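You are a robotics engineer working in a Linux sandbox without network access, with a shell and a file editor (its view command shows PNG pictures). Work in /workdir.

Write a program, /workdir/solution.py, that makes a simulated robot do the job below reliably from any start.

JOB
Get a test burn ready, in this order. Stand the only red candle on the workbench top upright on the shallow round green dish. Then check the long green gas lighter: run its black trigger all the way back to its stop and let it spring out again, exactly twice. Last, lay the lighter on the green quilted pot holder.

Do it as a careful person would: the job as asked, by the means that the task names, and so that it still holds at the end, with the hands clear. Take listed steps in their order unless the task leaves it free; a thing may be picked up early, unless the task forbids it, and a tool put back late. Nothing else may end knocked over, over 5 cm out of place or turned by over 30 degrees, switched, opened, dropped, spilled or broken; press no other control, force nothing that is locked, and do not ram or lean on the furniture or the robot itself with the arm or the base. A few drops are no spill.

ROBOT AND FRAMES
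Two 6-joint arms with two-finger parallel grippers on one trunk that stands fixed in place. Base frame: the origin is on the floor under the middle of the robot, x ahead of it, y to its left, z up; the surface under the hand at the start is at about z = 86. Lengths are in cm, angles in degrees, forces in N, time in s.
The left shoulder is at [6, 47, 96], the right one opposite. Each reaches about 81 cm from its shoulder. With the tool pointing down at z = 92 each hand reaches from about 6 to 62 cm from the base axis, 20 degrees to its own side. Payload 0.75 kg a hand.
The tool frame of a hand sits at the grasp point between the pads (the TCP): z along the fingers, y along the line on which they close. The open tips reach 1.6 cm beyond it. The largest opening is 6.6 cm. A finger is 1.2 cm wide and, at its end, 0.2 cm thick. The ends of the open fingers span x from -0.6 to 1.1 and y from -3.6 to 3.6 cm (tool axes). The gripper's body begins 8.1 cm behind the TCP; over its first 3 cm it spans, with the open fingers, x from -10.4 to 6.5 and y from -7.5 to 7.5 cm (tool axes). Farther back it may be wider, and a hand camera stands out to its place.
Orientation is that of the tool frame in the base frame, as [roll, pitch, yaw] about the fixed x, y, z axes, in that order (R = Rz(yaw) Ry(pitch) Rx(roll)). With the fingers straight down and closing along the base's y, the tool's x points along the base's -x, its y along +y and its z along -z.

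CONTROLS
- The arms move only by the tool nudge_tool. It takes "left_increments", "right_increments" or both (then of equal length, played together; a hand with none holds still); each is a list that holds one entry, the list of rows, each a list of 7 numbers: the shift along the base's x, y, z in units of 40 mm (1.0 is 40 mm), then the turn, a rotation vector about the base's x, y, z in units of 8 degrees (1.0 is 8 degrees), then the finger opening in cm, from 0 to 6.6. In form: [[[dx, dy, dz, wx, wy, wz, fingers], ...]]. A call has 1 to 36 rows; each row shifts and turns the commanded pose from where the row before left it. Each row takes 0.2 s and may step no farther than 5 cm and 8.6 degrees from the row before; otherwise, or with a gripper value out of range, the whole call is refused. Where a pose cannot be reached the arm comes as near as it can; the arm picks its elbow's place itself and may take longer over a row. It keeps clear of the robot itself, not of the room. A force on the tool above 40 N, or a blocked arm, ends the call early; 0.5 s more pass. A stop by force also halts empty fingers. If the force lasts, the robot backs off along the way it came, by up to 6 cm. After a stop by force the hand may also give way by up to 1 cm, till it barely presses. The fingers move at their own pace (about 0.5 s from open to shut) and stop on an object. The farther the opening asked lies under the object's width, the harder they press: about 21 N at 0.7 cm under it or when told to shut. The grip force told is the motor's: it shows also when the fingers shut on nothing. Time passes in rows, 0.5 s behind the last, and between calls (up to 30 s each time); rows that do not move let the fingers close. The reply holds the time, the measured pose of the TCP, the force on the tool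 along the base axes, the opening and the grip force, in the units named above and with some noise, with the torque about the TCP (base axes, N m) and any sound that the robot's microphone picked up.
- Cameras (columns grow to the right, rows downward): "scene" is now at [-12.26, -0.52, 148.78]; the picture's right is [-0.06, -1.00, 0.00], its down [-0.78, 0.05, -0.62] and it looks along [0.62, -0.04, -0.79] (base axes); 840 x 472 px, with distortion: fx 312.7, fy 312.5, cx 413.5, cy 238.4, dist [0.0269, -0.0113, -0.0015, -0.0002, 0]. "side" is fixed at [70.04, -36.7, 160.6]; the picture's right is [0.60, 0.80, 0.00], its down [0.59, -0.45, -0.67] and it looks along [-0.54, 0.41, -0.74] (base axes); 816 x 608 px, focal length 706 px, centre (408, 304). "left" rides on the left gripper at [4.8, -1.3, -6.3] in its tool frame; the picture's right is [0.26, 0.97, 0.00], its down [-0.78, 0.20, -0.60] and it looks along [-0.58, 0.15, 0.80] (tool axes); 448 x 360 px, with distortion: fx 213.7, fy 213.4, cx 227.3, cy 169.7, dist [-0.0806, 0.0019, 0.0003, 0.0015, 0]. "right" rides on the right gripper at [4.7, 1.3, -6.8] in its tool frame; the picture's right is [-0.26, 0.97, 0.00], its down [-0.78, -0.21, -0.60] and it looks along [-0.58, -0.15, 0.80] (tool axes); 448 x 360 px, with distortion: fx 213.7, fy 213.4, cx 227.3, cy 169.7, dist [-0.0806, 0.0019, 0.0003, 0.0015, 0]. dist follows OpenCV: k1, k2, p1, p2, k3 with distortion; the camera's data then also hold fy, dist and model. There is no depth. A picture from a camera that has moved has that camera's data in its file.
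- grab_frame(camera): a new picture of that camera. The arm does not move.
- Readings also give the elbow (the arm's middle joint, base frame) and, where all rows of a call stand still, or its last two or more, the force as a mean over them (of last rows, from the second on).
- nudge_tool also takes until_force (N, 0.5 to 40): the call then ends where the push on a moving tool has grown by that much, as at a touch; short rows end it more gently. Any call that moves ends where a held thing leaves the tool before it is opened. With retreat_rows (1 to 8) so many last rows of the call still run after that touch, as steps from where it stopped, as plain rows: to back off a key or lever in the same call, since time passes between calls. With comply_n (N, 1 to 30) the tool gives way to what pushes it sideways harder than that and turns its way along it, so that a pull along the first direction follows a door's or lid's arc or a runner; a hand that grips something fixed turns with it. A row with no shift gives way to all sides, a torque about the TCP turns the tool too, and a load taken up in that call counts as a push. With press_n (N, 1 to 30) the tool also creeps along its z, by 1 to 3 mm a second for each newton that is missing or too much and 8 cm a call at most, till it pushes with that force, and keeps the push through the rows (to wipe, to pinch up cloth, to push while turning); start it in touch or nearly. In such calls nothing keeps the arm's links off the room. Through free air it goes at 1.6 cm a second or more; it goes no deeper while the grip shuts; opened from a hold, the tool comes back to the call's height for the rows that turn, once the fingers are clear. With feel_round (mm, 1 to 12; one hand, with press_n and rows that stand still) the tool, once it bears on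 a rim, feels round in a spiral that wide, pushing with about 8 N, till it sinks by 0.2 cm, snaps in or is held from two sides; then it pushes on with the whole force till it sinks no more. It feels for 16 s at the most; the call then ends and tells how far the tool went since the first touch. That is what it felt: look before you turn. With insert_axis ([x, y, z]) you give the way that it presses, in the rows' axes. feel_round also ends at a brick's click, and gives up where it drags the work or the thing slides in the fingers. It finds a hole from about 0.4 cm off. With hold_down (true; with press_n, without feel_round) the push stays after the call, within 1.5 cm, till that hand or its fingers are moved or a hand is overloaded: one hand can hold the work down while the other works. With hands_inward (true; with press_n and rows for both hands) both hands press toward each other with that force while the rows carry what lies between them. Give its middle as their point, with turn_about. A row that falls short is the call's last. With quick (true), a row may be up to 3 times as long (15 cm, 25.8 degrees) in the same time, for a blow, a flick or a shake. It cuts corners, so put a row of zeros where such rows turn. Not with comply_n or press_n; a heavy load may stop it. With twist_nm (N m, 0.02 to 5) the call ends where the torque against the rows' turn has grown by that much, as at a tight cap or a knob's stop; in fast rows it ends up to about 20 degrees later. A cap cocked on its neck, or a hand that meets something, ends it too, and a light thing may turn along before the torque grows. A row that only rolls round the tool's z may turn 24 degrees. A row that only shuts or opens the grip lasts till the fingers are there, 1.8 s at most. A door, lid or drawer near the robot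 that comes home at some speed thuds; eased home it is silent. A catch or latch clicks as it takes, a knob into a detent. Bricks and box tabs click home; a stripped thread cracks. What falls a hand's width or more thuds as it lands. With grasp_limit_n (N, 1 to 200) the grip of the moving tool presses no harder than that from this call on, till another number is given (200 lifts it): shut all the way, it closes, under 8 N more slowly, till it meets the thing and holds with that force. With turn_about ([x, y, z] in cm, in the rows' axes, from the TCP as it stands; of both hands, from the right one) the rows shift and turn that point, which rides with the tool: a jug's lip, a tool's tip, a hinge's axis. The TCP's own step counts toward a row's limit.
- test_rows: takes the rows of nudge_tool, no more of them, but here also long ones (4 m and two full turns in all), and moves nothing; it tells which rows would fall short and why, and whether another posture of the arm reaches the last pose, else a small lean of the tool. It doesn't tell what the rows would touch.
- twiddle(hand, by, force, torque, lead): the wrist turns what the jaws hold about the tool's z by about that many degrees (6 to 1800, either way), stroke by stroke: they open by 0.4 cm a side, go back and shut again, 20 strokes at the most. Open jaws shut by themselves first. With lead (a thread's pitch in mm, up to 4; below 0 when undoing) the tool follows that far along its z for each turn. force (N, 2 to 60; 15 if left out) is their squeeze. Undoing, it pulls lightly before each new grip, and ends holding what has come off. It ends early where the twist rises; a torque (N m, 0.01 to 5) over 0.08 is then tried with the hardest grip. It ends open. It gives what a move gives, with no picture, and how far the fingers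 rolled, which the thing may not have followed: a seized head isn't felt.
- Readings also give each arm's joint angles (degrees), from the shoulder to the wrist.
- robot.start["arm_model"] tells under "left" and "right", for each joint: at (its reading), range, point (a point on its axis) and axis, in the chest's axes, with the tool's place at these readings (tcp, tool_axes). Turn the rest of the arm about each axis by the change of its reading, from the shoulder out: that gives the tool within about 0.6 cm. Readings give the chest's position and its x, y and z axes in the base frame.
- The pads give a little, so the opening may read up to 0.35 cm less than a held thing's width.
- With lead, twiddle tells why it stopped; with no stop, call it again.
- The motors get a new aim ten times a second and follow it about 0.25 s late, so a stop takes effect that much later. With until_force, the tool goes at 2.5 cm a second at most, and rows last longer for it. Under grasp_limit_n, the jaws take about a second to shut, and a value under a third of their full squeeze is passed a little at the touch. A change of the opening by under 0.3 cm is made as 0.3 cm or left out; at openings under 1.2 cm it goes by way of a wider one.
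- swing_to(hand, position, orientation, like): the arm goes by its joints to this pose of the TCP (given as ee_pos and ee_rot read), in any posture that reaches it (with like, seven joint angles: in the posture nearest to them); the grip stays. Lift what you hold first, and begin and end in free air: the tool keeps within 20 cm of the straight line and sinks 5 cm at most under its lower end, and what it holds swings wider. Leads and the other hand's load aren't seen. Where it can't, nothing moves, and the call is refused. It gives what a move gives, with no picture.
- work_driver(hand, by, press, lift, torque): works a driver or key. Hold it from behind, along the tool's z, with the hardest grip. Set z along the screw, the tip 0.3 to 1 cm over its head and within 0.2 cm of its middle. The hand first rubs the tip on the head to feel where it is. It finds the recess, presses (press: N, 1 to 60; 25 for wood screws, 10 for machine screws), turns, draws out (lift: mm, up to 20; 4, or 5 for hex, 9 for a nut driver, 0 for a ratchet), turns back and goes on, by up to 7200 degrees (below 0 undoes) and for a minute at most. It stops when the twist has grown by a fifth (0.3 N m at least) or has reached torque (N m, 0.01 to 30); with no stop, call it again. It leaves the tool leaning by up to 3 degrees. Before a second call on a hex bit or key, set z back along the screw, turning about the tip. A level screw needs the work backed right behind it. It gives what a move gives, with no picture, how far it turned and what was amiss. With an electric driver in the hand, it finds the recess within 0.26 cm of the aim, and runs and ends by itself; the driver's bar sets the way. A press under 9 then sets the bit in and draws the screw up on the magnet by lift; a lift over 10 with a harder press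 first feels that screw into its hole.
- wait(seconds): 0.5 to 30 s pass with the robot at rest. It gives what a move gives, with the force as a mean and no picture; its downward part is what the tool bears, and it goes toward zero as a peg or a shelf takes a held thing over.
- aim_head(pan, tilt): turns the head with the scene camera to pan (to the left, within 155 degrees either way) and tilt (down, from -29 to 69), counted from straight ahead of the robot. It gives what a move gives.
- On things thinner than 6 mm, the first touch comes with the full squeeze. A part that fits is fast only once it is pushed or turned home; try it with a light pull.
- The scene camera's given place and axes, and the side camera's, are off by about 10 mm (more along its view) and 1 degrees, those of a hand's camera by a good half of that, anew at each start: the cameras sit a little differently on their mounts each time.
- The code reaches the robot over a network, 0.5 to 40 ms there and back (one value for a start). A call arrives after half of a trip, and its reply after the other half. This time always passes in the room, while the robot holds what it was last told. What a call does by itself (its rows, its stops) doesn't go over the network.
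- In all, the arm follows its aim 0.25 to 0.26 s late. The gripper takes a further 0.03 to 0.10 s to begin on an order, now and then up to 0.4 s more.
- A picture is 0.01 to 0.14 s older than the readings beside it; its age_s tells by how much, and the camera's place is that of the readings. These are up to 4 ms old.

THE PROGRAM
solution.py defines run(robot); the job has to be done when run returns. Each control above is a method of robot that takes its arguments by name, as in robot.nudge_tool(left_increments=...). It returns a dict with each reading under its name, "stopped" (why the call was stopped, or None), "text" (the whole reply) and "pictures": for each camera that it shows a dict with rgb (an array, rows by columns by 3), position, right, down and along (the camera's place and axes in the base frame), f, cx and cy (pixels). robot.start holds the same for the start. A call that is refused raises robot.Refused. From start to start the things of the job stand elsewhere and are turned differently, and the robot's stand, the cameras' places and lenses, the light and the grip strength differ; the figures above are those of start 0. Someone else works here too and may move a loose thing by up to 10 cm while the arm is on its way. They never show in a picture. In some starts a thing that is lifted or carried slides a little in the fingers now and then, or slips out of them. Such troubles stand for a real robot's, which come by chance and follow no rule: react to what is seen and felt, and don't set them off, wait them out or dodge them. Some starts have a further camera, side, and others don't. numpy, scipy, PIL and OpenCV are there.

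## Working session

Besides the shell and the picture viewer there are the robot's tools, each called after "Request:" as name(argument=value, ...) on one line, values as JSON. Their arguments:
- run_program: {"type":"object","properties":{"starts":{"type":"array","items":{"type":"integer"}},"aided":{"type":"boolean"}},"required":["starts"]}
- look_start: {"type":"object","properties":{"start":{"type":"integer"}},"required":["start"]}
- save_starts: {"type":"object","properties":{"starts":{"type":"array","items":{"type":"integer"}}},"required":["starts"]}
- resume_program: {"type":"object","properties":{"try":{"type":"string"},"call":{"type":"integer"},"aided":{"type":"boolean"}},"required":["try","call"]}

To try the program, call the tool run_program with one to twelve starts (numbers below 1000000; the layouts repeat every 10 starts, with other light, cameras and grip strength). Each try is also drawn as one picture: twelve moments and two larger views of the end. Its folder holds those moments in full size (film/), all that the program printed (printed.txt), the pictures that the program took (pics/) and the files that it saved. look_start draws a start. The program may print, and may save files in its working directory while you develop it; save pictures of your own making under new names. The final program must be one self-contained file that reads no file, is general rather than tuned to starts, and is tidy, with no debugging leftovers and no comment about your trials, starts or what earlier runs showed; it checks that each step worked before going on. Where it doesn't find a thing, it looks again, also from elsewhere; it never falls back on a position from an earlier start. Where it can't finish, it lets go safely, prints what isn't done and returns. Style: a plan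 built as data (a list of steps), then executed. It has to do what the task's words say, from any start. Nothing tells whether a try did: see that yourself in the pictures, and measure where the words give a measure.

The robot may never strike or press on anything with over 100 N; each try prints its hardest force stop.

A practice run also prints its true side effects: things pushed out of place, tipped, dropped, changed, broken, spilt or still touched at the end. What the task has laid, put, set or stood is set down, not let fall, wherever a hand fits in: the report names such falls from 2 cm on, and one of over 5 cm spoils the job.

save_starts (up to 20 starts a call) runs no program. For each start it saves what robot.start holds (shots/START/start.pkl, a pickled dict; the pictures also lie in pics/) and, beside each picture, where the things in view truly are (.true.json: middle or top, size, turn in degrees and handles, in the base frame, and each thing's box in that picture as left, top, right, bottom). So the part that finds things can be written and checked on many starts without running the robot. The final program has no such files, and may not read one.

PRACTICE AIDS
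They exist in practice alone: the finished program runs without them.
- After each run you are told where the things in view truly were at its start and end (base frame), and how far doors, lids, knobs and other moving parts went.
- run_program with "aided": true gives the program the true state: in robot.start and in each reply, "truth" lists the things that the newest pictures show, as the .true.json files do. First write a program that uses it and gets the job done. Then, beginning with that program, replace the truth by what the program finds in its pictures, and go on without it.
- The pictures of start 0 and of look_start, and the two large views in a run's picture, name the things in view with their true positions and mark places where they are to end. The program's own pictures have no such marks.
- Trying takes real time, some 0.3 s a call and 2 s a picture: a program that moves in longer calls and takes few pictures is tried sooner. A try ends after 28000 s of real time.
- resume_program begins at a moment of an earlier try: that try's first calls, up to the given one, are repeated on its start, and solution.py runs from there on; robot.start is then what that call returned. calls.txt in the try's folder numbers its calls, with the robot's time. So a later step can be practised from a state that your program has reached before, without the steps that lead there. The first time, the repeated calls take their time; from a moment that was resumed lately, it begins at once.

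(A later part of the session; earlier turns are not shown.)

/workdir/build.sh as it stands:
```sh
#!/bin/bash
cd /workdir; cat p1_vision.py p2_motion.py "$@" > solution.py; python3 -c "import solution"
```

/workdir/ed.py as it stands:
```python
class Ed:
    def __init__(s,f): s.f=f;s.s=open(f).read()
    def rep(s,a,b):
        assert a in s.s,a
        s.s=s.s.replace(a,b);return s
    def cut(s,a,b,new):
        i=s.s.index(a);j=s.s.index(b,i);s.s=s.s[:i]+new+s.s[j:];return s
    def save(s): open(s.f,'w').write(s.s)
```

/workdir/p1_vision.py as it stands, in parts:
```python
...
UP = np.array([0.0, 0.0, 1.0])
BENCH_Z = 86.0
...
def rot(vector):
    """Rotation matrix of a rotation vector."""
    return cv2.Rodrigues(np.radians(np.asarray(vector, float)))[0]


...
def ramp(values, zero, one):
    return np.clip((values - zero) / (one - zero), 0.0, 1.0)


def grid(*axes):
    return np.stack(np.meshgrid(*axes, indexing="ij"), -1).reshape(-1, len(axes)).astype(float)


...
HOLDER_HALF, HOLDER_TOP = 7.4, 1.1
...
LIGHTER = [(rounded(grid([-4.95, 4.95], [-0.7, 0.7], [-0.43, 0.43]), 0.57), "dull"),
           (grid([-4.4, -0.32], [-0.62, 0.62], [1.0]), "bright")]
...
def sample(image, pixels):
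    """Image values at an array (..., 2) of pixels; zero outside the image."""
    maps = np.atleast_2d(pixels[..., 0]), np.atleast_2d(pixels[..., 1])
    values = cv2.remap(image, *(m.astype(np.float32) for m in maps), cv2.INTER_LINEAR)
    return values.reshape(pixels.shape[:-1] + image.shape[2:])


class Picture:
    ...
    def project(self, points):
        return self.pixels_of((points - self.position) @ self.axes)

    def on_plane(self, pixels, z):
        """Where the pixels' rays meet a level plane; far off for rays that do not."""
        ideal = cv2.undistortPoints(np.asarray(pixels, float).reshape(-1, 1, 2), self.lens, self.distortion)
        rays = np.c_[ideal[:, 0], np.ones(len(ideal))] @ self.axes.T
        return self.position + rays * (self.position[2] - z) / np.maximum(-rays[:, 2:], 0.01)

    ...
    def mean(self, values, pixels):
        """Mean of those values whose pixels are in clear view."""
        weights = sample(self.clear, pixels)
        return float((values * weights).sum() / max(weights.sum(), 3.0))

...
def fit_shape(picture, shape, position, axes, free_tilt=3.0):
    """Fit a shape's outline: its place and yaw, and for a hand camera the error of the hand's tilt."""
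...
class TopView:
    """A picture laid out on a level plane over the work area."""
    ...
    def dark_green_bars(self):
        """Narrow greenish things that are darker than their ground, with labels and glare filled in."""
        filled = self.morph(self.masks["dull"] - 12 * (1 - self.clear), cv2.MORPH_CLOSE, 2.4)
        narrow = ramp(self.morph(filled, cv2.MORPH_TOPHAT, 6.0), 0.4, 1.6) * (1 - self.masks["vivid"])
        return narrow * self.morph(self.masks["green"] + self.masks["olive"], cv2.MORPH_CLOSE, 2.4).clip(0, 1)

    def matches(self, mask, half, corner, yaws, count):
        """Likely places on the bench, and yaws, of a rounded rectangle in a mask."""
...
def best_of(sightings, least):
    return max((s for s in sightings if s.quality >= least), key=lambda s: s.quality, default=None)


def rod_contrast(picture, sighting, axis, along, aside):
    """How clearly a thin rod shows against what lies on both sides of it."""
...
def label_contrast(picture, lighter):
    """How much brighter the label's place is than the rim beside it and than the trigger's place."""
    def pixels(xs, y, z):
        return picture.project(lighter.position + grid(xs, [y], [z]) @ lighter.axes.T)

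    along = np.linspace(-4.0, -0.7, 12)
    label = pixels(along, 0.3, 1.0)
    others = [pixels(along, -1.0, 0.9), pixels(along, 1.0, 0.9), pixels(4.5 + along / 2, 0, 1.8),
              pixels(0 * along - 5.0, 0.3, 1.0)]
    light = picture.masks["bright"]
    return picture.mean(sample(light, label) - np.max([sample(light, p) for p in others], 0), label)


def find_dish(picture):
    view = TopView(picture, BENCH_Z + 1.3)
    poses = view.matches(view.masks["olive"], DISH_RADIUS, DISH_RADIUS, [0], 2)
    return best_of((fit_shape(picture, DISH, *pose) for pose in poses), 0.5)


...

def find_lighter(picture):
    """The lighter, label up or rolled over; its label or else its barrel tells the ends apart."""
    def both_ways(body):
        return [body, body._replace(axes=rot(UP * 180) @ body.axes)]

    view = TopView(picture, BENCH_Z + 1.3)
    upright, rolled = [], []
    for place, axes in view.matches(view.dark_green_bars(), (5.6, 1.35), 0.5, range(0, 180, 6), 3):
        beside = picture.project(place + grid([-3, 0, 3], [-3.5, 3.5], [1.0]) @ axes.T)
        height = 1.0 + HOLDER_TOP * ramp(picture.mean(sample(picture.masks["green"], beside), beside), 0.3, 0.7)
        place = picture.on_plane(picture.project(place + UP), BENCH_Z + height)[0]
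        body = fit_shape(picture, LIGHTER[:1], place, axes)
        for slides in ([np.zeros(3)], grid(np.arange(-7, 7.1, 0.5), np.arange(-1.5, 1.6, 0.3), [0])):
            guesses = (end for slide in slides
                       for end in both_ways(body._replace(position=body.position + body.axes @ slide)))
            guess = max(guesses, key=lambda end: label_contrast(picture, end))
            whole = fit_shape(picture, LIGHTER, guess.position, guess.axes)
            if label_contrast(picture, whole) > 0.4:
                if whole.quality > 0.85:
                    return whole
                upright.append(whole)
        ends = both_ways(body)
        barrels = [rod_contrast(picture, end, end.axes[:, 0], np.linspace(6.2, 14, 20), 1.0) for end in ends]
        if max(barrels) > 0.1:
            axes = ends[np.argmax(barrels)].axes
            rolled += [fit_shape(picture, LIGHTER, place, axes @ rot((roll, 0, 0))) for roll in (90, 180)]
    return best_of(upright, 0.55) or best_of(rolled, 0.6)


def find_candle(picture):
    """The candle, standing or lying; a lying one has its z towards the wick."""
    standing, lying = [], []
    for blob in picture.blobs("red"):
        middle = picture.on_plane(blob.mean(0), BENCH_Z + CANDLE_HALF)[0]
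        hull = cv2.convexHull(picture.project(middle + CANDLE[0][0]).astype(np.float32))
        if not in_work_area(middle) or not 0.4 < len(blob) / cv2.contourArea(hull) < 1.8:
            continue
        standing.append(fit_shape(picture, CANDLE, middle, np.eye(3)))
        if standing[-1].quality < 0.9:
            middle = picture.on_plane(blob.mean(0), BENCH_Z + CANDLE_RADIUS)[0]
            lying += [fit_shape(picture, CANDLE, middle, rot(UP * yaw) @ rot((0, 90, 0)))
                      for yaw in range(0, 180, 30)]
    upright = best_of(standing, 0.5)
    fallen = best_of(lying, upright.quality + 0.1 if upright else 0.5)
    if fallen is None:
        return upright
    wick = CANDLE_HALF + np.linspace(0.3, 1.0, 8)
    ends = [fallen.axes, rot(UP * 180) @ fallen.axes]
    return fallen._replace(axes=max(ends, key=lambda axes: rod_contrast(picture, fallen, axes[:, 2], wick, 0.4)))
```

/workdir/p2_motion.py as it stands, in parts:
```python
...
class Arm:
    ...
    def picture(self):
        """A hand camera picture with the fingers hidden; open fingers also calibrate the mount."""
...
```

View /workdir/v/a.png

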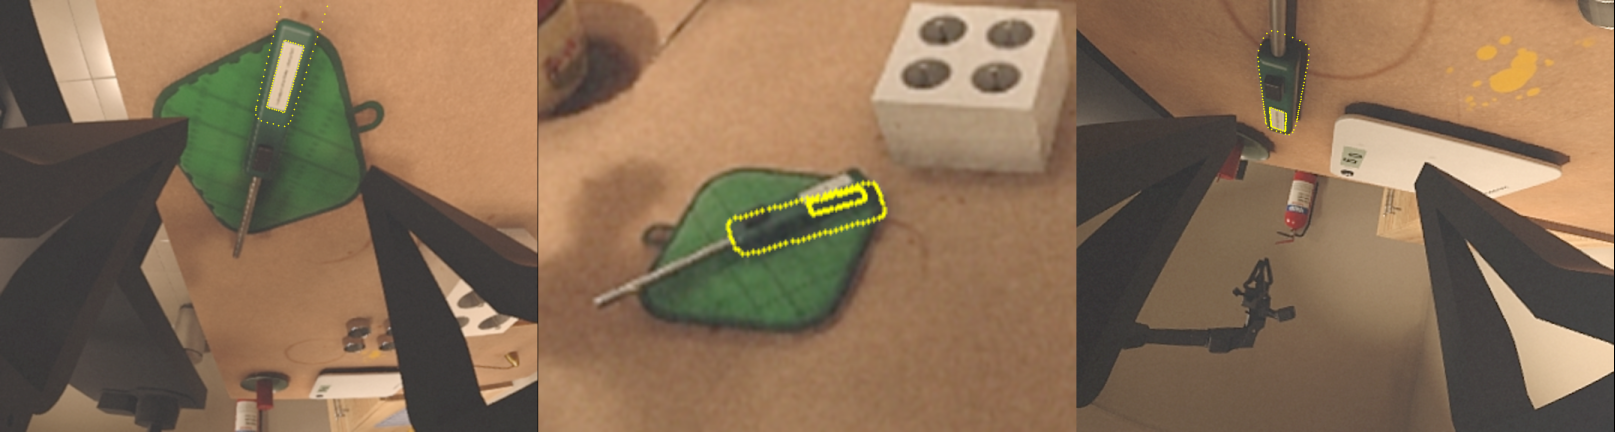

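```bash
cd /workdir && cat > /tmp/e.py <<'EOF'
import sys;sys.path.insert(0,'/workdir')
from ed import Ed
Ed('p1_vision.py').cut("def find_lighter(picture):","def find_candle(picture):",'''def find_lighter(picture):
    """The lighter, label up or rolled over; its label or else its barrel tells the ends apart."""
    view = TopView(picture, BENCH_Z + 1.3)
    upright, rolled = [], []
    for place, axes in view.matches(view.dark_green_bars(), (5.6, 1.35), 0.5, range(0, 180, 6), 3):
        beside = picture.project(place + grid([-3, 0, 3], [-3.5, 3.5], [1.0]) @ axes.T)
        height = 1.0 + HOLDER_TOP * ramp(picture.mean(sample(picture.masks["green"], beside), beside), 0.3, 0.7)
        place = picture.on_plane(picture.project(place + UP), BENCH_Z + height)[0]
        body = fit_shape(picture, LIGHTER[:1], place, axes)
        ends = [body, body._replace(axes=rot(UP * 180) @ body.axes)]
        for slides in ([np.zeros(3)], grid(np.arange(-7, 0.6, 0.5), np.arange(-1.5, 1.6, 0.3), [0])):
            guesses = (end._replace(position=end.position + end.axes @ slide) for end in ends for slide in slides)
            guess = max(guesses, key=lambda guess: label_contrast(picture, guess))
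            whole = fit_shape(picture, LIGHTER, guess.position, guess.axes)
            if label_contrast(picture, whole) > 0.4:
                if whole.quality > 0.85:
                    return whole
                upright.append(whole)
        barrels = [rod_contrast(picture, end, end.axes[:, 0], np.linspace(6.2, 14, 20), 1.0) for end in ends]
        if max(barrels) > 0.1:
            axes = ends[np.argmax(barrels)].axes
            rolled += [fit_shape(picture, LIGHTER, place, axes @ rot((roll, 0, 0))) for roll in (90, 180)]
    return best_of(upright, 0.55) or best_of(rolled, 0.6)


''').cut("    others = [pixels(along, -1.0","def find_dish",'''    others = [pixels(along, -1.0, 0.9), pixels(along, 1.0, 0.9), pixels(4.5 + along / 2, 0, 1.8),
              pixels(0 * along - 5.0, 0.3, 1.0)]
    light, left, right, trigger, butt = (sample(picture.masks["bright"], p) for p in [label] + others)
    return picture.mean(light - np.max([(left + right) / 2, trigger, butt], 0), label)


''').save()
EOF
python3 /tmp/e.py; time python3 t6.py lighter 005 009 010; cat t3.py | head -30
```

```text
('close_in', False, 'long gas lighter') 118 q min/med 0.65 0.99 err med 0.7 [('010:4', 24, 0.82, 0.6, 180.0), ('010:3', 26, 0.73, 2.7, 10.0)]
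('is_in_place', False, 'long gas lighter') 11 q min/med 0.0 0.71 err med 1.1 [('010:3', 32, 0.0, 99.0, 0.0)]
('is_in_place', True, 'long gas lighter') 21 q min/med 0.71 0.87 err med 1.4 []
('locate', True, 'long gas lighter') 21 q min/med 0.79 0.99 err med 1.4 []
from dev import *
ims=[]
for s,tags in ((0,('shut','lheld','lighter','held')),(4,('shut','lheld','lighter','held'))):
    L,_,A=log(s);M=mounts(L)
    for t in tags:
        l=[l for l in L if l['tag']==t][0];p=pic(l,M);h=l['cam'];P,R=pose(l['r'],h)
        for sd in(-1,1): p.hide(p.project(P+((V.KNUCKLE+[0,l['r'][h+'_opening']/2,0])*[1,sd,1])@R.T))
        a=l['p']['rgb'][:,:,::-1].copy();a[...,0]+=(60*(1-p.clear)).astype('uint8');ims.append(a)
mont(ims,'v/a.png',4,gamma=.6,scale=.7)
real	0m43.143s
user	1m20.866s
sys	0m0.555s
```

```bash
cd /workdir && ./build.sh shim.py
```

```text
(no output)
```

Request:
run_program(starts=[10,11,12,13,14,15,16,17,18,19], aided=true)

```text
start 10: the program ran to its end; ended at 161 s after 162 calls; force stops 0; side effects: none; picture: runs/011_start10/film.png
truly, at the start (base frame, cm): red candle middle [44.3, 0.7, 89.2], turned 28.0 degrees; candle dish middle [30.1, -22.3, 86.8], turned -102.0 degrees; lighter trigger middle [26.6, 0.3, 88.4], slid to -0.0 (shut 0.0, open 0.5); long gas lighter middle [26.0, 1.9, 87.0], turned 19.0 degrees; pot holder middle [32.0, 31.9, 86.6], turned 73.0 degrees; nail middle [52.7, 15.2, 90.2], turned -90.0 degrees; kitchen scale tare button middle [49.1, -25.0, 87.9], slid to -0.0 (shut 0.0, open 0.2); nail middle [52.7, 20.8, 90.2], turned -90.0 degrees; wicked tealight cup middle [51.5, 8.6, 87.3], turned -90.0 degrees; wicked tealight cup middle [51.9, 2.8, 87.3], turned -90.0 degrees; silicone candle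 mould middle [55.5, 18.0, 89.4], turned -90.0 degrees; nail middle [58.3, 15.2, 90.2], turned -90.0 degrees; nail middle [58.3, 20.8, 90.2], turned -90.0 degrees; kitchen scale middle [58.0, -19.9, 86.9], turned -93.0 degrees; wicked tealight cup middle [57.7, 8.6, 87.3], turned -90.0 degrees; wicked tealight cup middle [58.1, 2.8, 87.3], turned -90.0 degrees
truly, at the end (base frame, cm): red candle middle [29.6, -22.7, 89.7], turned 27.0 degrees; candle dish middle [30.1, -22.3, 86.8], turned -102.0 degrees; lighter trigger middle [32.7, 32.3, 89.5], slid to -0.0 (shut 0.0, open 0.5); long gas lighter middle [31.8, 33.8, 88.1], turned 30.0 degrees; pot holder middle [32.0, 31.9, 86.6], turned 73.0 degrees; enamel saucepan middle [60.6, 64.5, 90.4], turned 52.0 degrees; tool drawer middle [43.2, 59.7, 73.1], slid to 0.0 (shut 0.0, open 38.0); kitchen scale tare button middle [49.1, -25.0, 87.9], slid to -0.0 (shut 0.0, open 0.2)
truly, parts that move: lighter trigger slides from 0 (shut) to 5 (open) mm: -0 at the start, -0 to 5 on the way, -0 at the end; kitchen scale tare button slides from 0 (shut) to 2 (open) mm: -0 at the start, -0 to -0 on the way, -0 at the end; tool drawer slides from 0 (shut) to 380 (open) mm: 0 at the start, 0 to 0 on the way, 0 at the end; packing drawer slides from 0 (shut) to 380 (open) mm: 0 at the start, 0 to 0 on the way, 0 at the end
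Done.

start 11: the program ran to its end; ended at 146 s after 141 calls; force stops 0; side effects: none; picture: runs/011_start11/film.png
truly, at the start (base frame, cm): red candle middle [35.8, -24.5, 89.2], turned -10.0 degrees; candle dish middle [24.5, -31.7, 86.8], turned -179.0 degrees; lighter trigger middle [33.2, -2.2, 88.4], slid to -0.0 (shut 0.0, open 0.5); long gas lighter middle [32.8, -3.9, 87.0], turned 167.0 degrees; pot holder middle [33.4, 30.0, 86.6], turned 10.0 degrees; wicked tealight cup middle [44.4, 3.5, 87.3], turned -90.0 degrees; kitchen scale tare button middle [42.0, -30.1, 87.9], slid to -0.0 (shut 0.0, open 0.2); wicked tealight cup middle [44.8, -2.3, 87.3], turned -90.0 degrees; wicked tealight cup middle [50.6, 3.5, 87.3], turned -90.0 degrees; kitchen scale middle [50.9, -25.0, 86.9], turned -93.0 degrees; wicked tealight cup middle [51.0, -2.3, 87.3], turned -90.0 degrees; nail middle [52.7, 15.2, 90.2], turned -90.0 degrees; nail middle [52.7, 20.8, 90.2], turned -90.0 degrees; silicone candle mould middle [55.5, 18.0, 89.4], turned -90.0 degrees; nail middle [58.3, 15.2, 90.2], turned -90.0 degrees; packing drawer middle [43.2, -0.1, 73.1], slid to 0.0 (shut 0.0, open 38.0)
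truly, at the end (base frame, cm): red candle middle [24.4, -32.4, 89.7], turned -12.0 degrees; candle dish middle [24.5, -31.7, 86.8], turned -179.0 degrees; lighter trigger middle [33.2, 28.1, 89.4], slid to -0.0 (shut 0.0, open 0.5); long gas lighter middle [32.3, 26.7, 88.0], turned 146.0 degrees; pot holder middle [33.4, 30.0, 86.6], turned 10.0 degrees; enamel saucepan middle [60.6, 64.5, 90.4], turned 52.0 degrees; tool drawer middle [43.2, 59.7, 73.1], slid to 0.0 (shut 0.0, open 38.0); kitchen scale tare button middle [42.0, -30.1, 87.9], slid to -0.0 (shut 0.0, open 0.2)
truly, parts that move: lighter trigger slides from 0 (shut) to 5 (open) mm: -0 at the start, -0 to 5 on the way, -0 at the end; kitchen scale tare button slides from 0 (shut) to 2 (open) mm: -0 at the start, -0 to -0 on the way, -0 at the end; packing drawer slides from 0 (shut) to 380 (open) mm: 0 at the start, 0 to 0 on the way, 0 at the end; tool drawer slides from 0 (shut) to 380 (open) mm: 0 at the start, 0 to 0 on the way, 0 at the end
Done.

start 12: the program ran to its end; ended at 141 s after 135 calls; force stops 0; side effects: none; picture: runs/011_start12/film.png
truly, at the start (base frame, cm): red candle middle [40.7, 1.6, 89.2], turned -141.0 degrees; candle dish middle [33.2, -22.9, 86.8], turned 177.0 degrees; lighter trigger middle [25.1, 18.3, 88.4], slid to -0.0 (shut 0.0, open 0.5); long gas lighter middle [26.1, 16.8, 87.0], turned -147.0 degrees; pot holder middle [31.5, 42.4, 86.6], turned 16.0 degrees; wicked tealight cup middle [46.6, 7.7, 87.3], turned -90.0 degrees; wicked tealight cup middle [46.2, 13.5, 87.3], turned -90.0 degrees; kitchen scale tare button middle [43.8, -20.0, 87.9], slid to -0.0 (shut 0.0, open 0.2); nail middle [52.7, 25.2, 90.2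], turned -90.0 degrees; wicked tealight cup middle [52.8, 7.7, 87.3], turned -90.0 degrees; silicone candle mould middle [55.5, 28.0, 89.4], turned -90.0 degrees; kitchen scale middle [52.7, -15.0, 86.9], turned -93.0 degrees; wicked tealight cup middle [52.4, 13.5, 87.3], turned -90.0 degrees; second mould cavity middle [52.7, 25.2, 87.1], slid to -0.0 (shut 0.0, open 0.0); packing drawer middle [43.2, 9.9, 73.1], slid to 0.0 (shut 0.0, open 38.0)
truly, at the end (base frame, cm): red candle middle [32.6, -22.7, 89.7], turned -139.0 degrees; candle dish middle [33.2, -22.9, 86.8], turned 177.0 degrees; lighter trigger middle [32.1, 41.4, 89.4], slid to -0.0 (shut 0.0, open 0.5); long gas lighter middle [31.5, 39.8, 88.0], turned 158.0 degrees; pot holder middle [31.5, 42.4, 86.6], turned 16.0 degrees; enamel saucepan middle [60.6, 74.5, 90.4], turned 52.0 degrees; tool drawer middle [43.2, 69.7, 73.1], slid to 0.0 (shut 0.0, open 38.0)
truly, parts that move: lighter trigger slides from 0 (shut) to 5 (open) mm: -0 at the start, -0 to 5 on the way, -0 at the end; kitchen scale tare button slides from 0 (shut) to 2 (open) mm: -0 at the start, -0 to -0 on the way, -0 at the end; second mould cavity slides from 0 (shut) to 0 (open) mm: -0 at the start, -0 to -0 on the way, -0 at the end; packing drawer slides from 0 (shut) to 380 (open) mm: 0 at the start, 0 to 0 on the way, 0 at the end; tool drawer slides from 0 (shut) to 380 (open) mm: 0 at the start, 0 to 0 on the way, 0 at the end
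Done.

start 13: the program ran to its end; ended at 216 s after 203 calls; force stops 3, the hardest at 47 N; side effects: red candle was let fall 5 cm into its place; picture: runs/011_start13/film.png
truly, at the start (base frame, cm): red candle middle [46.4, 0.1, 89.2], turned 80.0 degrees; candle dish middle [31.6, -19.4, 86.8], turned 133.0 degrees; lighter trigger middle [37.3, -0.8, 88.4], slid to -0.0 (shut 0.0, open 0.5); long gas lighter middle [37.2, 0.9, 87.0], turned 2.0 degrees; pot holder middle [40.4, 42.5, 86.6], turned 29.0 degrees; kitchen scale tare button middle [47.9, -20.1, 87.9], slid to -0.0 (shut 0.0, open 0.2); wicked tealight cup middle [50.3, 13.5, 87.3], turned -90.0 degrees; wicked tealight cup middle [50.7, 7.7, 87.3], turned -90.0 degrees; kitchen scale middle [56.8, -15.0, 86.9], turned -93.0 degrees; wicked tealight cup middle [56.5, 13.5, 87.3], turned -90.0 degrees; wicked tealight cup middle [56.9, 7.7, 87.3], turned -90.0 degrees; nail middle [57.7, 25.2, 90.2], turned -90.0 degrees; second mould cavity middle [57.7, 25.2, 87.1], slid to -0.0 (shut 0.0, open 0.0); nail middle [57.7, 30.8, 90.2], turned -90.0 degrees; packing drawer middle [48.2, 9.9, 73.1], slid to 0.0 (shut 0.0, open 38.0); first mould cavity middle [57.7, 30.8, 87.1], slid to -0.0 (shut 0.0, open 0.0)
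truly, at the end (base frame, cm): red candle middle [31.9, -19.6, 89.7], turned 109.0 degrees; candle dish middle [31.6, -19.4, 86.8], turned 133.0 degrees; lighter trigger middle [41.0, 42.6, 89.5], slid to -0.0 (shut 0.0, open 0.5); long gas lighter middle [41.4, 44.3, 88.1], turned -12.0 degrees; pot holder middle [40.4, 42.5, 86.6], turned 30.0 degrees; enamel saucepan middle [65.6, 74.5, 90.4], turned 52.0 degrees; tool drawer middle [48.3, 69.7, 73.1], slid to 0.0 (shut 0.0, open 38.0)
truly, parts that move: lighter trigger slides from 0 (shut) to 5 (open) mm: -0 at the start, -0 to 5 on the way, -0 at the end; kitchen scale tare button slides from 0 (shut) to 2 (open) mm: -0 at the start, -0 to -0 on the way, -0 at the end; second mould cavity slides from 0 (shut) to 0 (open) mm: -0 at the start, -0 to -0 on the way, -0 at the end; packing drawer slides from 0 (shut) to 380 (open) mm: 0 at the start, 0 to 0 on the way, 0 at the end; first mould cavity slides from 0 (shut) to 0 (open) mm: -0 at the start, -0 to -0 on the way, -0 at the end; tool drawer slides from 0 (shut) to 380 (open) mm: 0 at the start, 0 to 0 on the way, 0 at the end
Trying to stand the red candle on the dish: it slipped out of the fingers
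Trying to stand the red candle on the dish: the right hand could not get there
Done.

start 14: the program ran to its end; ended at 143 s after 134 calls; force stops 0; side effects: none; picture: runs/011_start14/film.png
truly, at the start (base frame, cm): red candle middle [46.0, -10.9, 89.2], turned -139.0 degrees; candle dish middle [34.5, -24.4, 86.8], turned -19.0 degrees; lighter trigger middle [43.3, 6.2, 88.4], slid to -0.0 (shut 0.0, open 0.5); long gas lighter middle [41.6, 6.0, 87.0], turned 96.0 degrees; pot holder middle [33.6, 20.7, 86.6], turned -178.0 degrees; nail middle [57.7, 20.2, 90.2], turned -90.0 degrees; wicked tealight cup middle [56.5, 2.5, 87.3], turned -90.0 degrees; wicked tealight cup middle [56.9, -3.3, 87.3], turned -90.0 degrees; silicone candle mould middle [60.5, 23.0, 89.4], turned -90.0 degrees; kitchen scale tare button middle [54.1, -31.0, 87.9], slid to -0.0 (shut 0.0, open 0.2); packing drawer middle [48.2, 4.9, 73.1], slid to 0.0 (shut 0.0, open 38.0); wicked tealight cup middle [62.7, 2.5, 87.3], turned -90.0 degrees; wicked tealight cup middle [63.1, -3.3, 87.3], turned -90.0 degrees; kitchen scale middle [63.0, -26.0, 86.9], turned -93.0 degrees
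truly, at the end (base frame, cm): red candle middle [33.7, -24.1, 89.7], turned -139.0 degrees; candle dish middle [34.5, -24.4, 86.8], turned -19.0 degrees; lighter trigger middle [34.1, 21.3, 89.4], slid to -0.0 (shut 0.0, open 0.5); long gas lighter middle [32.8, 20.2, 88.1], turned 130.0 degrees; pot holder middle [33.6, 20.7, 86.6], turned -178.0 degrees; enamel saucepan middle [65.6, 69.5, 90.4], turned 52.0 degrees; tool drawer middle [48.2, 64.7, 73.1], slid to 0.0 (shut 0.0, open 38.0); kitchen scale tare button middle [54.1, -31.0, 87.9], slid to -0.0 (shut 0.0, open 0.2)
truly, parts that move: lighter trigger slides from 0 (shut) to 5 (open) mm: -0 at the start, -0 to 5 on the way, -0 at the end; kitchen scale tare button slides from 0 (shut) to 2 (open) mm: -0 at the start, -0 to -0 on the way, -0 at the end; packing drawer slides from 0 (shut) to 380 (open) mm: 0 at the start, 0 to 0 on the way, 0 at the end; tool drawer slides from 0 (shut) to 380 (open) mm: 0 at the start, 0 to 0 on the way, 0 at the end
Done.

start 15: the program ran to its end; ended at 141 s after 135 calls; force stops 0; side effects: none; picture: runs/011_start15/film.png
truly, at the start (base frame, cm): red candle middle [55.2, -7.0, 89.2], turned 96.0 degrees; candle dish middle [39.8, -18.0, 86.8], turned -97.0 degrees; lighter trigger middle [40.3, 11.4, 88.4], slid to -0.0 (shut 0.0, open 0.5); long gas lighter middle [41.5, 10.2, 87.0], turned -135.0 degrees; pot holder middle [42.5, 39.2, 86.6], turned -68.0 degrees; wicked tealight cup middle [55.5, 8.5, 87.3], turned -90.0 degrees; wicked tealight cup middle [55.9, 2.7, 87.3], turned -90.0 degrees; nail middle [62.7, 20.2, 90.2], turned -90.0 degrees; nail middle [62.7, 25.8, 90.2], turned -90.0 degrees; wicked tealight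 cup middle [61.7, 8.5, 87.3], turned -90.0 degrees; silicone candle mould middle [65.5, 23.0, 89.4], turned -90.0 degrees; wicked tealight cup middle [62.1, 2.7, 87.3], turned -90.0 degrees; nail middle [68.3, 20.2, 90.2], turned -90.0 degrees; nail middle [68.3, 25.8, 90.2], turned -90.0 degrees; fourth mould cavity middle [68.3, 20.2, 87.1], slid to -0.0 (shut 0.0, open 0.0); packing drawer middle [53.2, 4.9, 73.1], slid to 0.0 (shut 0.0, open 38.0)
truly, at the end (base frame, cm): red candle middle [39.3, -17.8, 89.7], turned 97.0 degrees; candle dish middle [39.8, -18.0, 86.8], turned -97.0 degrees; lighter trigger middle [41.3, 39.5, 89.4], slid to -0.0 (shut 0.0, open 0.5); long gas lighter middle [40.8, 37.9, 88.1], turned 164.0 degrees; pot holder middle [42.5, 39.2, 86.6], turned -68.0 degrees; tool drawer middle [53.2, 64.7, 73.1], slid to 0.0 (shut 0.0, open 38.0); enamel saucepan middle [70.6, 69.5, 90.4], turned 52.0 degrees
truly, parts that move: lighter trigger slides from 0 (shut) to 5 (open) mm: -0 at the start, -0 to 5 on the way, -0 at the end; fourth mould cavity slides from 0 (shut) to 0 (open) mm: -0 at the start, -0 to -0 on the way, -0 at the end; packing drawer slides from 0 (shut) to 380 (open) mm: 0 at the start, 0 to 0 on the way, 0 at the end; tool drawer slides from 0 (shut) to 380 (open) mm: 0 at the start, 0 to 0 on the way, 0 at the end; kitchen scale tare button slides from 0 (shut) to 2 (open) mm: -0 at the start, -0 to -0 on the way, -0 at the end
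Done.

start 16: the program ran to its end; ended at 157 s after 155 calls; force stops 0; side effects: none; picture: runs/011_start16/film.png
truly, at the start (base frame, cm): red candle middle [51.6, -20.7, 89.2], turned -87.0 degrees; candle dish middle [40.5, -13.6, 86.8], turned -83.0 degrees; lighter trigger middle [31.2, 3.6, 88.4], slid to -0.0 (shut 0.0, open 0.5); long gas lighter middle [30.3, 5.1, 87.0], turned 31.0 degrees; pot holder middle [39.7, 28.0, 86.6], turned 147.0 degrees; silicone candle mould middle [60.5, 18.0, 89.4], turned -90.0 degrees; wicked tealight cup middle [61.0, 3.5, 87.3], turned -90.0 degrees
truly, at the end (base frame, cm): red candle middle [40.6, -13.3, 89.7], turned -90.0 degrees; candle dish middle [40.5, -13.6, 86.8], turned -83.0 degrees; lighter trigger middle [39.6, 29.2, 89.5], slid to -0.0 (shut 0.0, open 0.5); long gas lighter middle [39.2, 30.9, 88.1], turned 14.0 degrees; pot holder middle [39.7, 28.0, 86.6], turned 147.0 degrees; enamel saucepan middle [65.6, 64.5, 90.4], turned 52.0 degrees; tool drawer middle [48.2, 59.7, 73.1], slid to 0.0 (shut 0.0, open 38.0)
truly, parts that move: lighter trigger slides from 0 (shut) to 5 (open) mm: -0 at the start, -0 to 5 on the way, -0 at the end; tool drawer slides from 0 (shut) to 380 (open) mm: 0 at the start, 0 to 0 on the way, 0 at the end; kitchen scale tare button slides from 0 (shut) to 2 (open) mm: -0 at the start, -0 to -0 on the way, -0 at the end; packing drawer slides from 0 (shut) to 380 (open) mm: 0 at the start, 0 to 0 on the way, 0 at the end
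Trying to stand the red candle on the dish: it slipped out of the fingers
Done.

start 17: the program ran to its end; ended at 152 s after 146 calls; force stops 0; side effects: none; picture: runs/011_start17/film.png
truly, at the start (base frame, cm): red candle middle [48.3, -2.6, 89.2], turned 32.0 degrees; candle dish middle [34.7, -17.4, 86.8], turned -122.0 degrees; lighter trigger middle [32.7, 2.1, 88.4], slid to -0.0 (shut 0.0, open 0.5); long gas lighter middle [32.2, 3.7, 87.0], turned 18.0 degrees; pot holder middle [44.2, 42.4, 86.6], turned -3.0 degrees; nail middle [57.7, 25.2, 90.2], turned -90.0 degrees; wicked tealight cup middle [56.5, 10.5, 87.3], turned -90.0 degrees; nail middle [57.7, 30.8, 90.2], turned -90.0 degrees; second mould cavity middle [57.7, 25.2, 87.1], slid to -0.0 (shut 0.0, open 0.0); wicked tealight cup middle [56.9, 4.7, 87.3], turned -90.0 degrees; silicone candle mould middle [60.5, 28.0, 89.4], turned -90.0 degrees; first mould cavity middle [57.7, 30.8, 87.1], slid to -0.0 (shut 0.0, open 0.0); nail middle [63.3, 25.2, 90.2], turned -90.0 degrees; nail middle [63.3, 30.8, 90.2], turned -90.0 degrees; wicked tealight cup middle [62.7, 10.5, 87.3], turned -90.0 degrees; fourth mould cavity middle [63.3, 25.2, 87.1], slid to -0.0 (shut 0.0, open 0.0)
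truly, at the end (base frame, cm): red candle middle [34.5, -18.0, 89.7], turned 61.0 degrees; candle dish middle [34.7, -17.4, 86.8], turned -122.0 degrees; lighter trigger middle [44.3, 40.9, 89.5], slid to -0.0 (shut 0.0, open 0.5); long gas lighter middle [43.2, 42.1, 88.1], turned 43.0 degrees; pot holder middle [44.2, 42.4, 86.6], turned -3.0 degrees; enamel saucepan middle [65.6, 74.5, 90.4], turned 52.0 degrees; tool drawer middle [48.3, 69.7, 73.1], slid to 0.0 (shut 0.0, open 38.0)
truly, parts that move: lighter trigger slides from 0 (shut) to 5 (open) mm: -0 at the start, -0 to 5 on the way, -0 at the end; second mould cavity slides from 0 (shut) to 0 (open) mm: -0 at the start, -0 to -0 on the way, -0 at the end; first mould cavity slides from 0 (shut) to 0 (open) mm: -0 at the start, -0 to -0 on the way, -0 at the end; fourth mould cavity slides from 0 (shut) to 0 (open) mm: -0 at the start, -0 to -0 on the way, -0 at the end; tool drawer slides from 0 (shut) to 380 (open) mm: 0 at the start, 0 to 0 on the way, 0 at the end; kitchen scale tare button slides from 0 (shut) to 2 (open) mm: -0 at the start, -0 to -0 on the way, -0 at the end; packing drawer slides from 0 (shut) to 380 (open) mm: 0 at the start, 0 to 0 on the way, 0 at the end; third mould cavity slides from 0 (shut) to 0 (open) mm: -0 at the start, -0 to -0 on the way, -0 at the end
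Done.

start 18: the program ran to its end; ended at 153 s after 149 calls; force stops 0; side effects: none; picture: runs/011_start18/film.png
truly, at the start (base frame, cm): red candle middle [42.0, 9.7, 89.2], turned 126.0 degrees; candle dish middle [25.8, -15.7, 86.8], turned 128.0 degrees; lighter trigger middle [29.0, 5.4, 88.4], slid to -0.0 (shut 0.0, open 0.5); long gas lighter middle [28.1, 6.9, 87.0], turned 31.0 degrees; pot holder middle [32.3, 43.0, 86.6], turned 13.0 degrees; nail middle [52.7, 25.8, 90.2], turned -90.0 degrees; silicone candle mould middle [55.5, 23.0, 89.4], turned -90.0 degrees; wicked tealight cup middle [51.5, 12.3, 87.3], turned -90.0 degrees; kitchen scale tare button middle [49.1, -21.2, 87.9], slid to -0.0 (shut 0.0, open 0.2); wicked tealight cup middle [57.7, 12.3, 87.3], turned -90.0 degrees; wicked tealight cup middle [51.9, 6.5, 87.3], turned -90.0 degrees; wicked tealight cup middle [58.1, 6.5, 87.3], turned -90.0 degrees; kitchen scale middle [58.0, -16.2, 86.9], turned -93.0 degrees; battery cap middle [72.1, 48.2, 87.0], turned 167.0 degrees; enamel saucepan middle [60.6, 69.5, 90.4], turned 52.0 degrees; probe thermometer middle [67.5, 52.8, 86.6], turned 167.0 degrees
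truly, at the end (base frame, cm): red candle middle [25.8, -15.8, 89.7], turned 114.0 degrees; candle dish middle [25.8, -15.7, 86.8], turned 128.0 degrees; lighter trigger middle [32.2, 41.2, 89.5], slid to -0.0 (shut 0.0, open 0.5); long gas lighter middle [30.8, 42.2, 88.1], turned 55.0 degrees; pot holder middle [32.3, 43.0, 86.6], turned 13.0 degrees; enamel saucepan middle [60.6, 69.5, 90.4], turned 52.0 degrees; tool drawer middle [43.2, 64.7, 73.1], slid to 0.0 (shut 0.0, open 38.0)
truly, parts that move: lighter trigger slides from 0 (shut) to 5 (open) mm: -0 at the start, -0 to 5 on the way, -0 at the end; kitchen scale tare button slides from 0 (shut) to 2 (open) mm: -0 at the start, -0 to -0 on the way, -0 at the end; tool drawer slides from 0 (shut) to 380 (open) mm: 0 at the start, 0 to 0 on the way, 0 at the end; packing drawer slides from 0 (shut) to 380 (open) mm: 0 at the start, 0 to 0 on the way, 0 at the end
Done.

start 19: the program ran to its end; ended at 203 s after 194 calls; force stops 0; side effects: none; picture: runs/011_start19/film.png
truly, at the start (base frame, cm): red candle middle [46.7, 9.1, 89.2], turned 27.0 degrees; candle dish middle [36.9, -13.8, 86.8], turned 168.0 degrees; lighter trigger middle [33.5, 7.6, 88.4], slid to -0.0 (shut 0.0, open 0.5); long gas lighter middle [34.5, 6.2, 87.0], turned -145.0 degrees; pot holder middle [42.5, 31.6, 86.6], turned 170.0 degrees; nail middle [57.7, 25.2, 90.2], turned -90.0 degrees; nail middle [57.7, 30.8, 90.2], turned -90.0 degrees; second mould cavity middle [57.7, 25.2, 87.1], slid to -0.0 (shut 0.0, open 0.0); first mould cavity middle [57.7, 30.8, 87.1], slid to -0.0 (shut 0.0, open 0.0); silicone candle mould middle [60.5, 28.0, 89.4], turned -90.0 degrees; nail middle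 [63.3, 25.2, 90.2], turned -90.0 degrees; wicked tealight cup middle [59.9, 13.5, 87.3], turned -90.0 degrees; nail middle [63.3, 30.8, 90.2], turned -90.0 degrees; fourth mould cavity middle [63.3, 25.2, 87.1], slid to -0.0 (shut 0.0, open 0.0); third mould cavity middle [63.3, 30.8, 87.1], slid to -0.0 (shut 0.0, open 0.0); wicked tealight cup middle [60.3, 7.7, 87.3], turned -90.0 degrees
truly, at the end (base frame, cm): red candle middle [35.9, -13.7, 89.7], turned 34.0 degrees; candle dish middle [36.9, -13.8, 86.8], turned 168.0 degrees; lighter trigger middle [42.3, 32.8, 89.5], slid to -0.0 (shut 0.0, open 0.5); long gas lighter middle [42.9, 31.1, 88.1], turned -160.0 degrees; pot holder middle [42.5, 31.6, 86.6], turned 170.0 degrees; enamel saucepan middle [65.6, 74.5, 90.4], turned 52.0 degrees; tool drawer middle [48.2, 69.7, 73.1], slid to 0.0 (shut 0.0, open 38.0)
truly, parts that move: lighter trigger slides from 0 (shut) to 5 (open) mm: -0 at the start, -0 to 5 on the way, -0 at the end; second mould cavity slides from 0 (shut) to 0 (open) mm: -0 at the start, -0 to -0 on the way, -0 at the end; first mould cavity slides from 0 (shut) to 0 (open) mm: -0 at the start, -0 to -0 on the way, -0 at the end; fourth mould cavity slides from 0 (shut) to 0 (open) mm: -0 at the start, -0 to -0 on the way, -0 at the end; third mould cavity slides from 0 (shut) to 0 (open) mm: -0 at the start, -0 to -0 on the way, -0 at the end; tool drawer slides from 0 (shut) to 380 (open) mm: 0 at the start, 0 to 0 on the way, 0 at the end; kitchen scale tare button slides from 0 (shut) to 2 (open) mm: -0 at the start, -0 to -0 on the way, -0 at the end; packing drawer slides from 0 (shut) to 380 (open) mm: 0 at the start, 0 to 0 on the way, 0 at the end
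Trying to stand the red candle on the dish: it slipped out of the fingers
Trying to stand the red candle on the dish: it slipped out of the fingers
Done.
```

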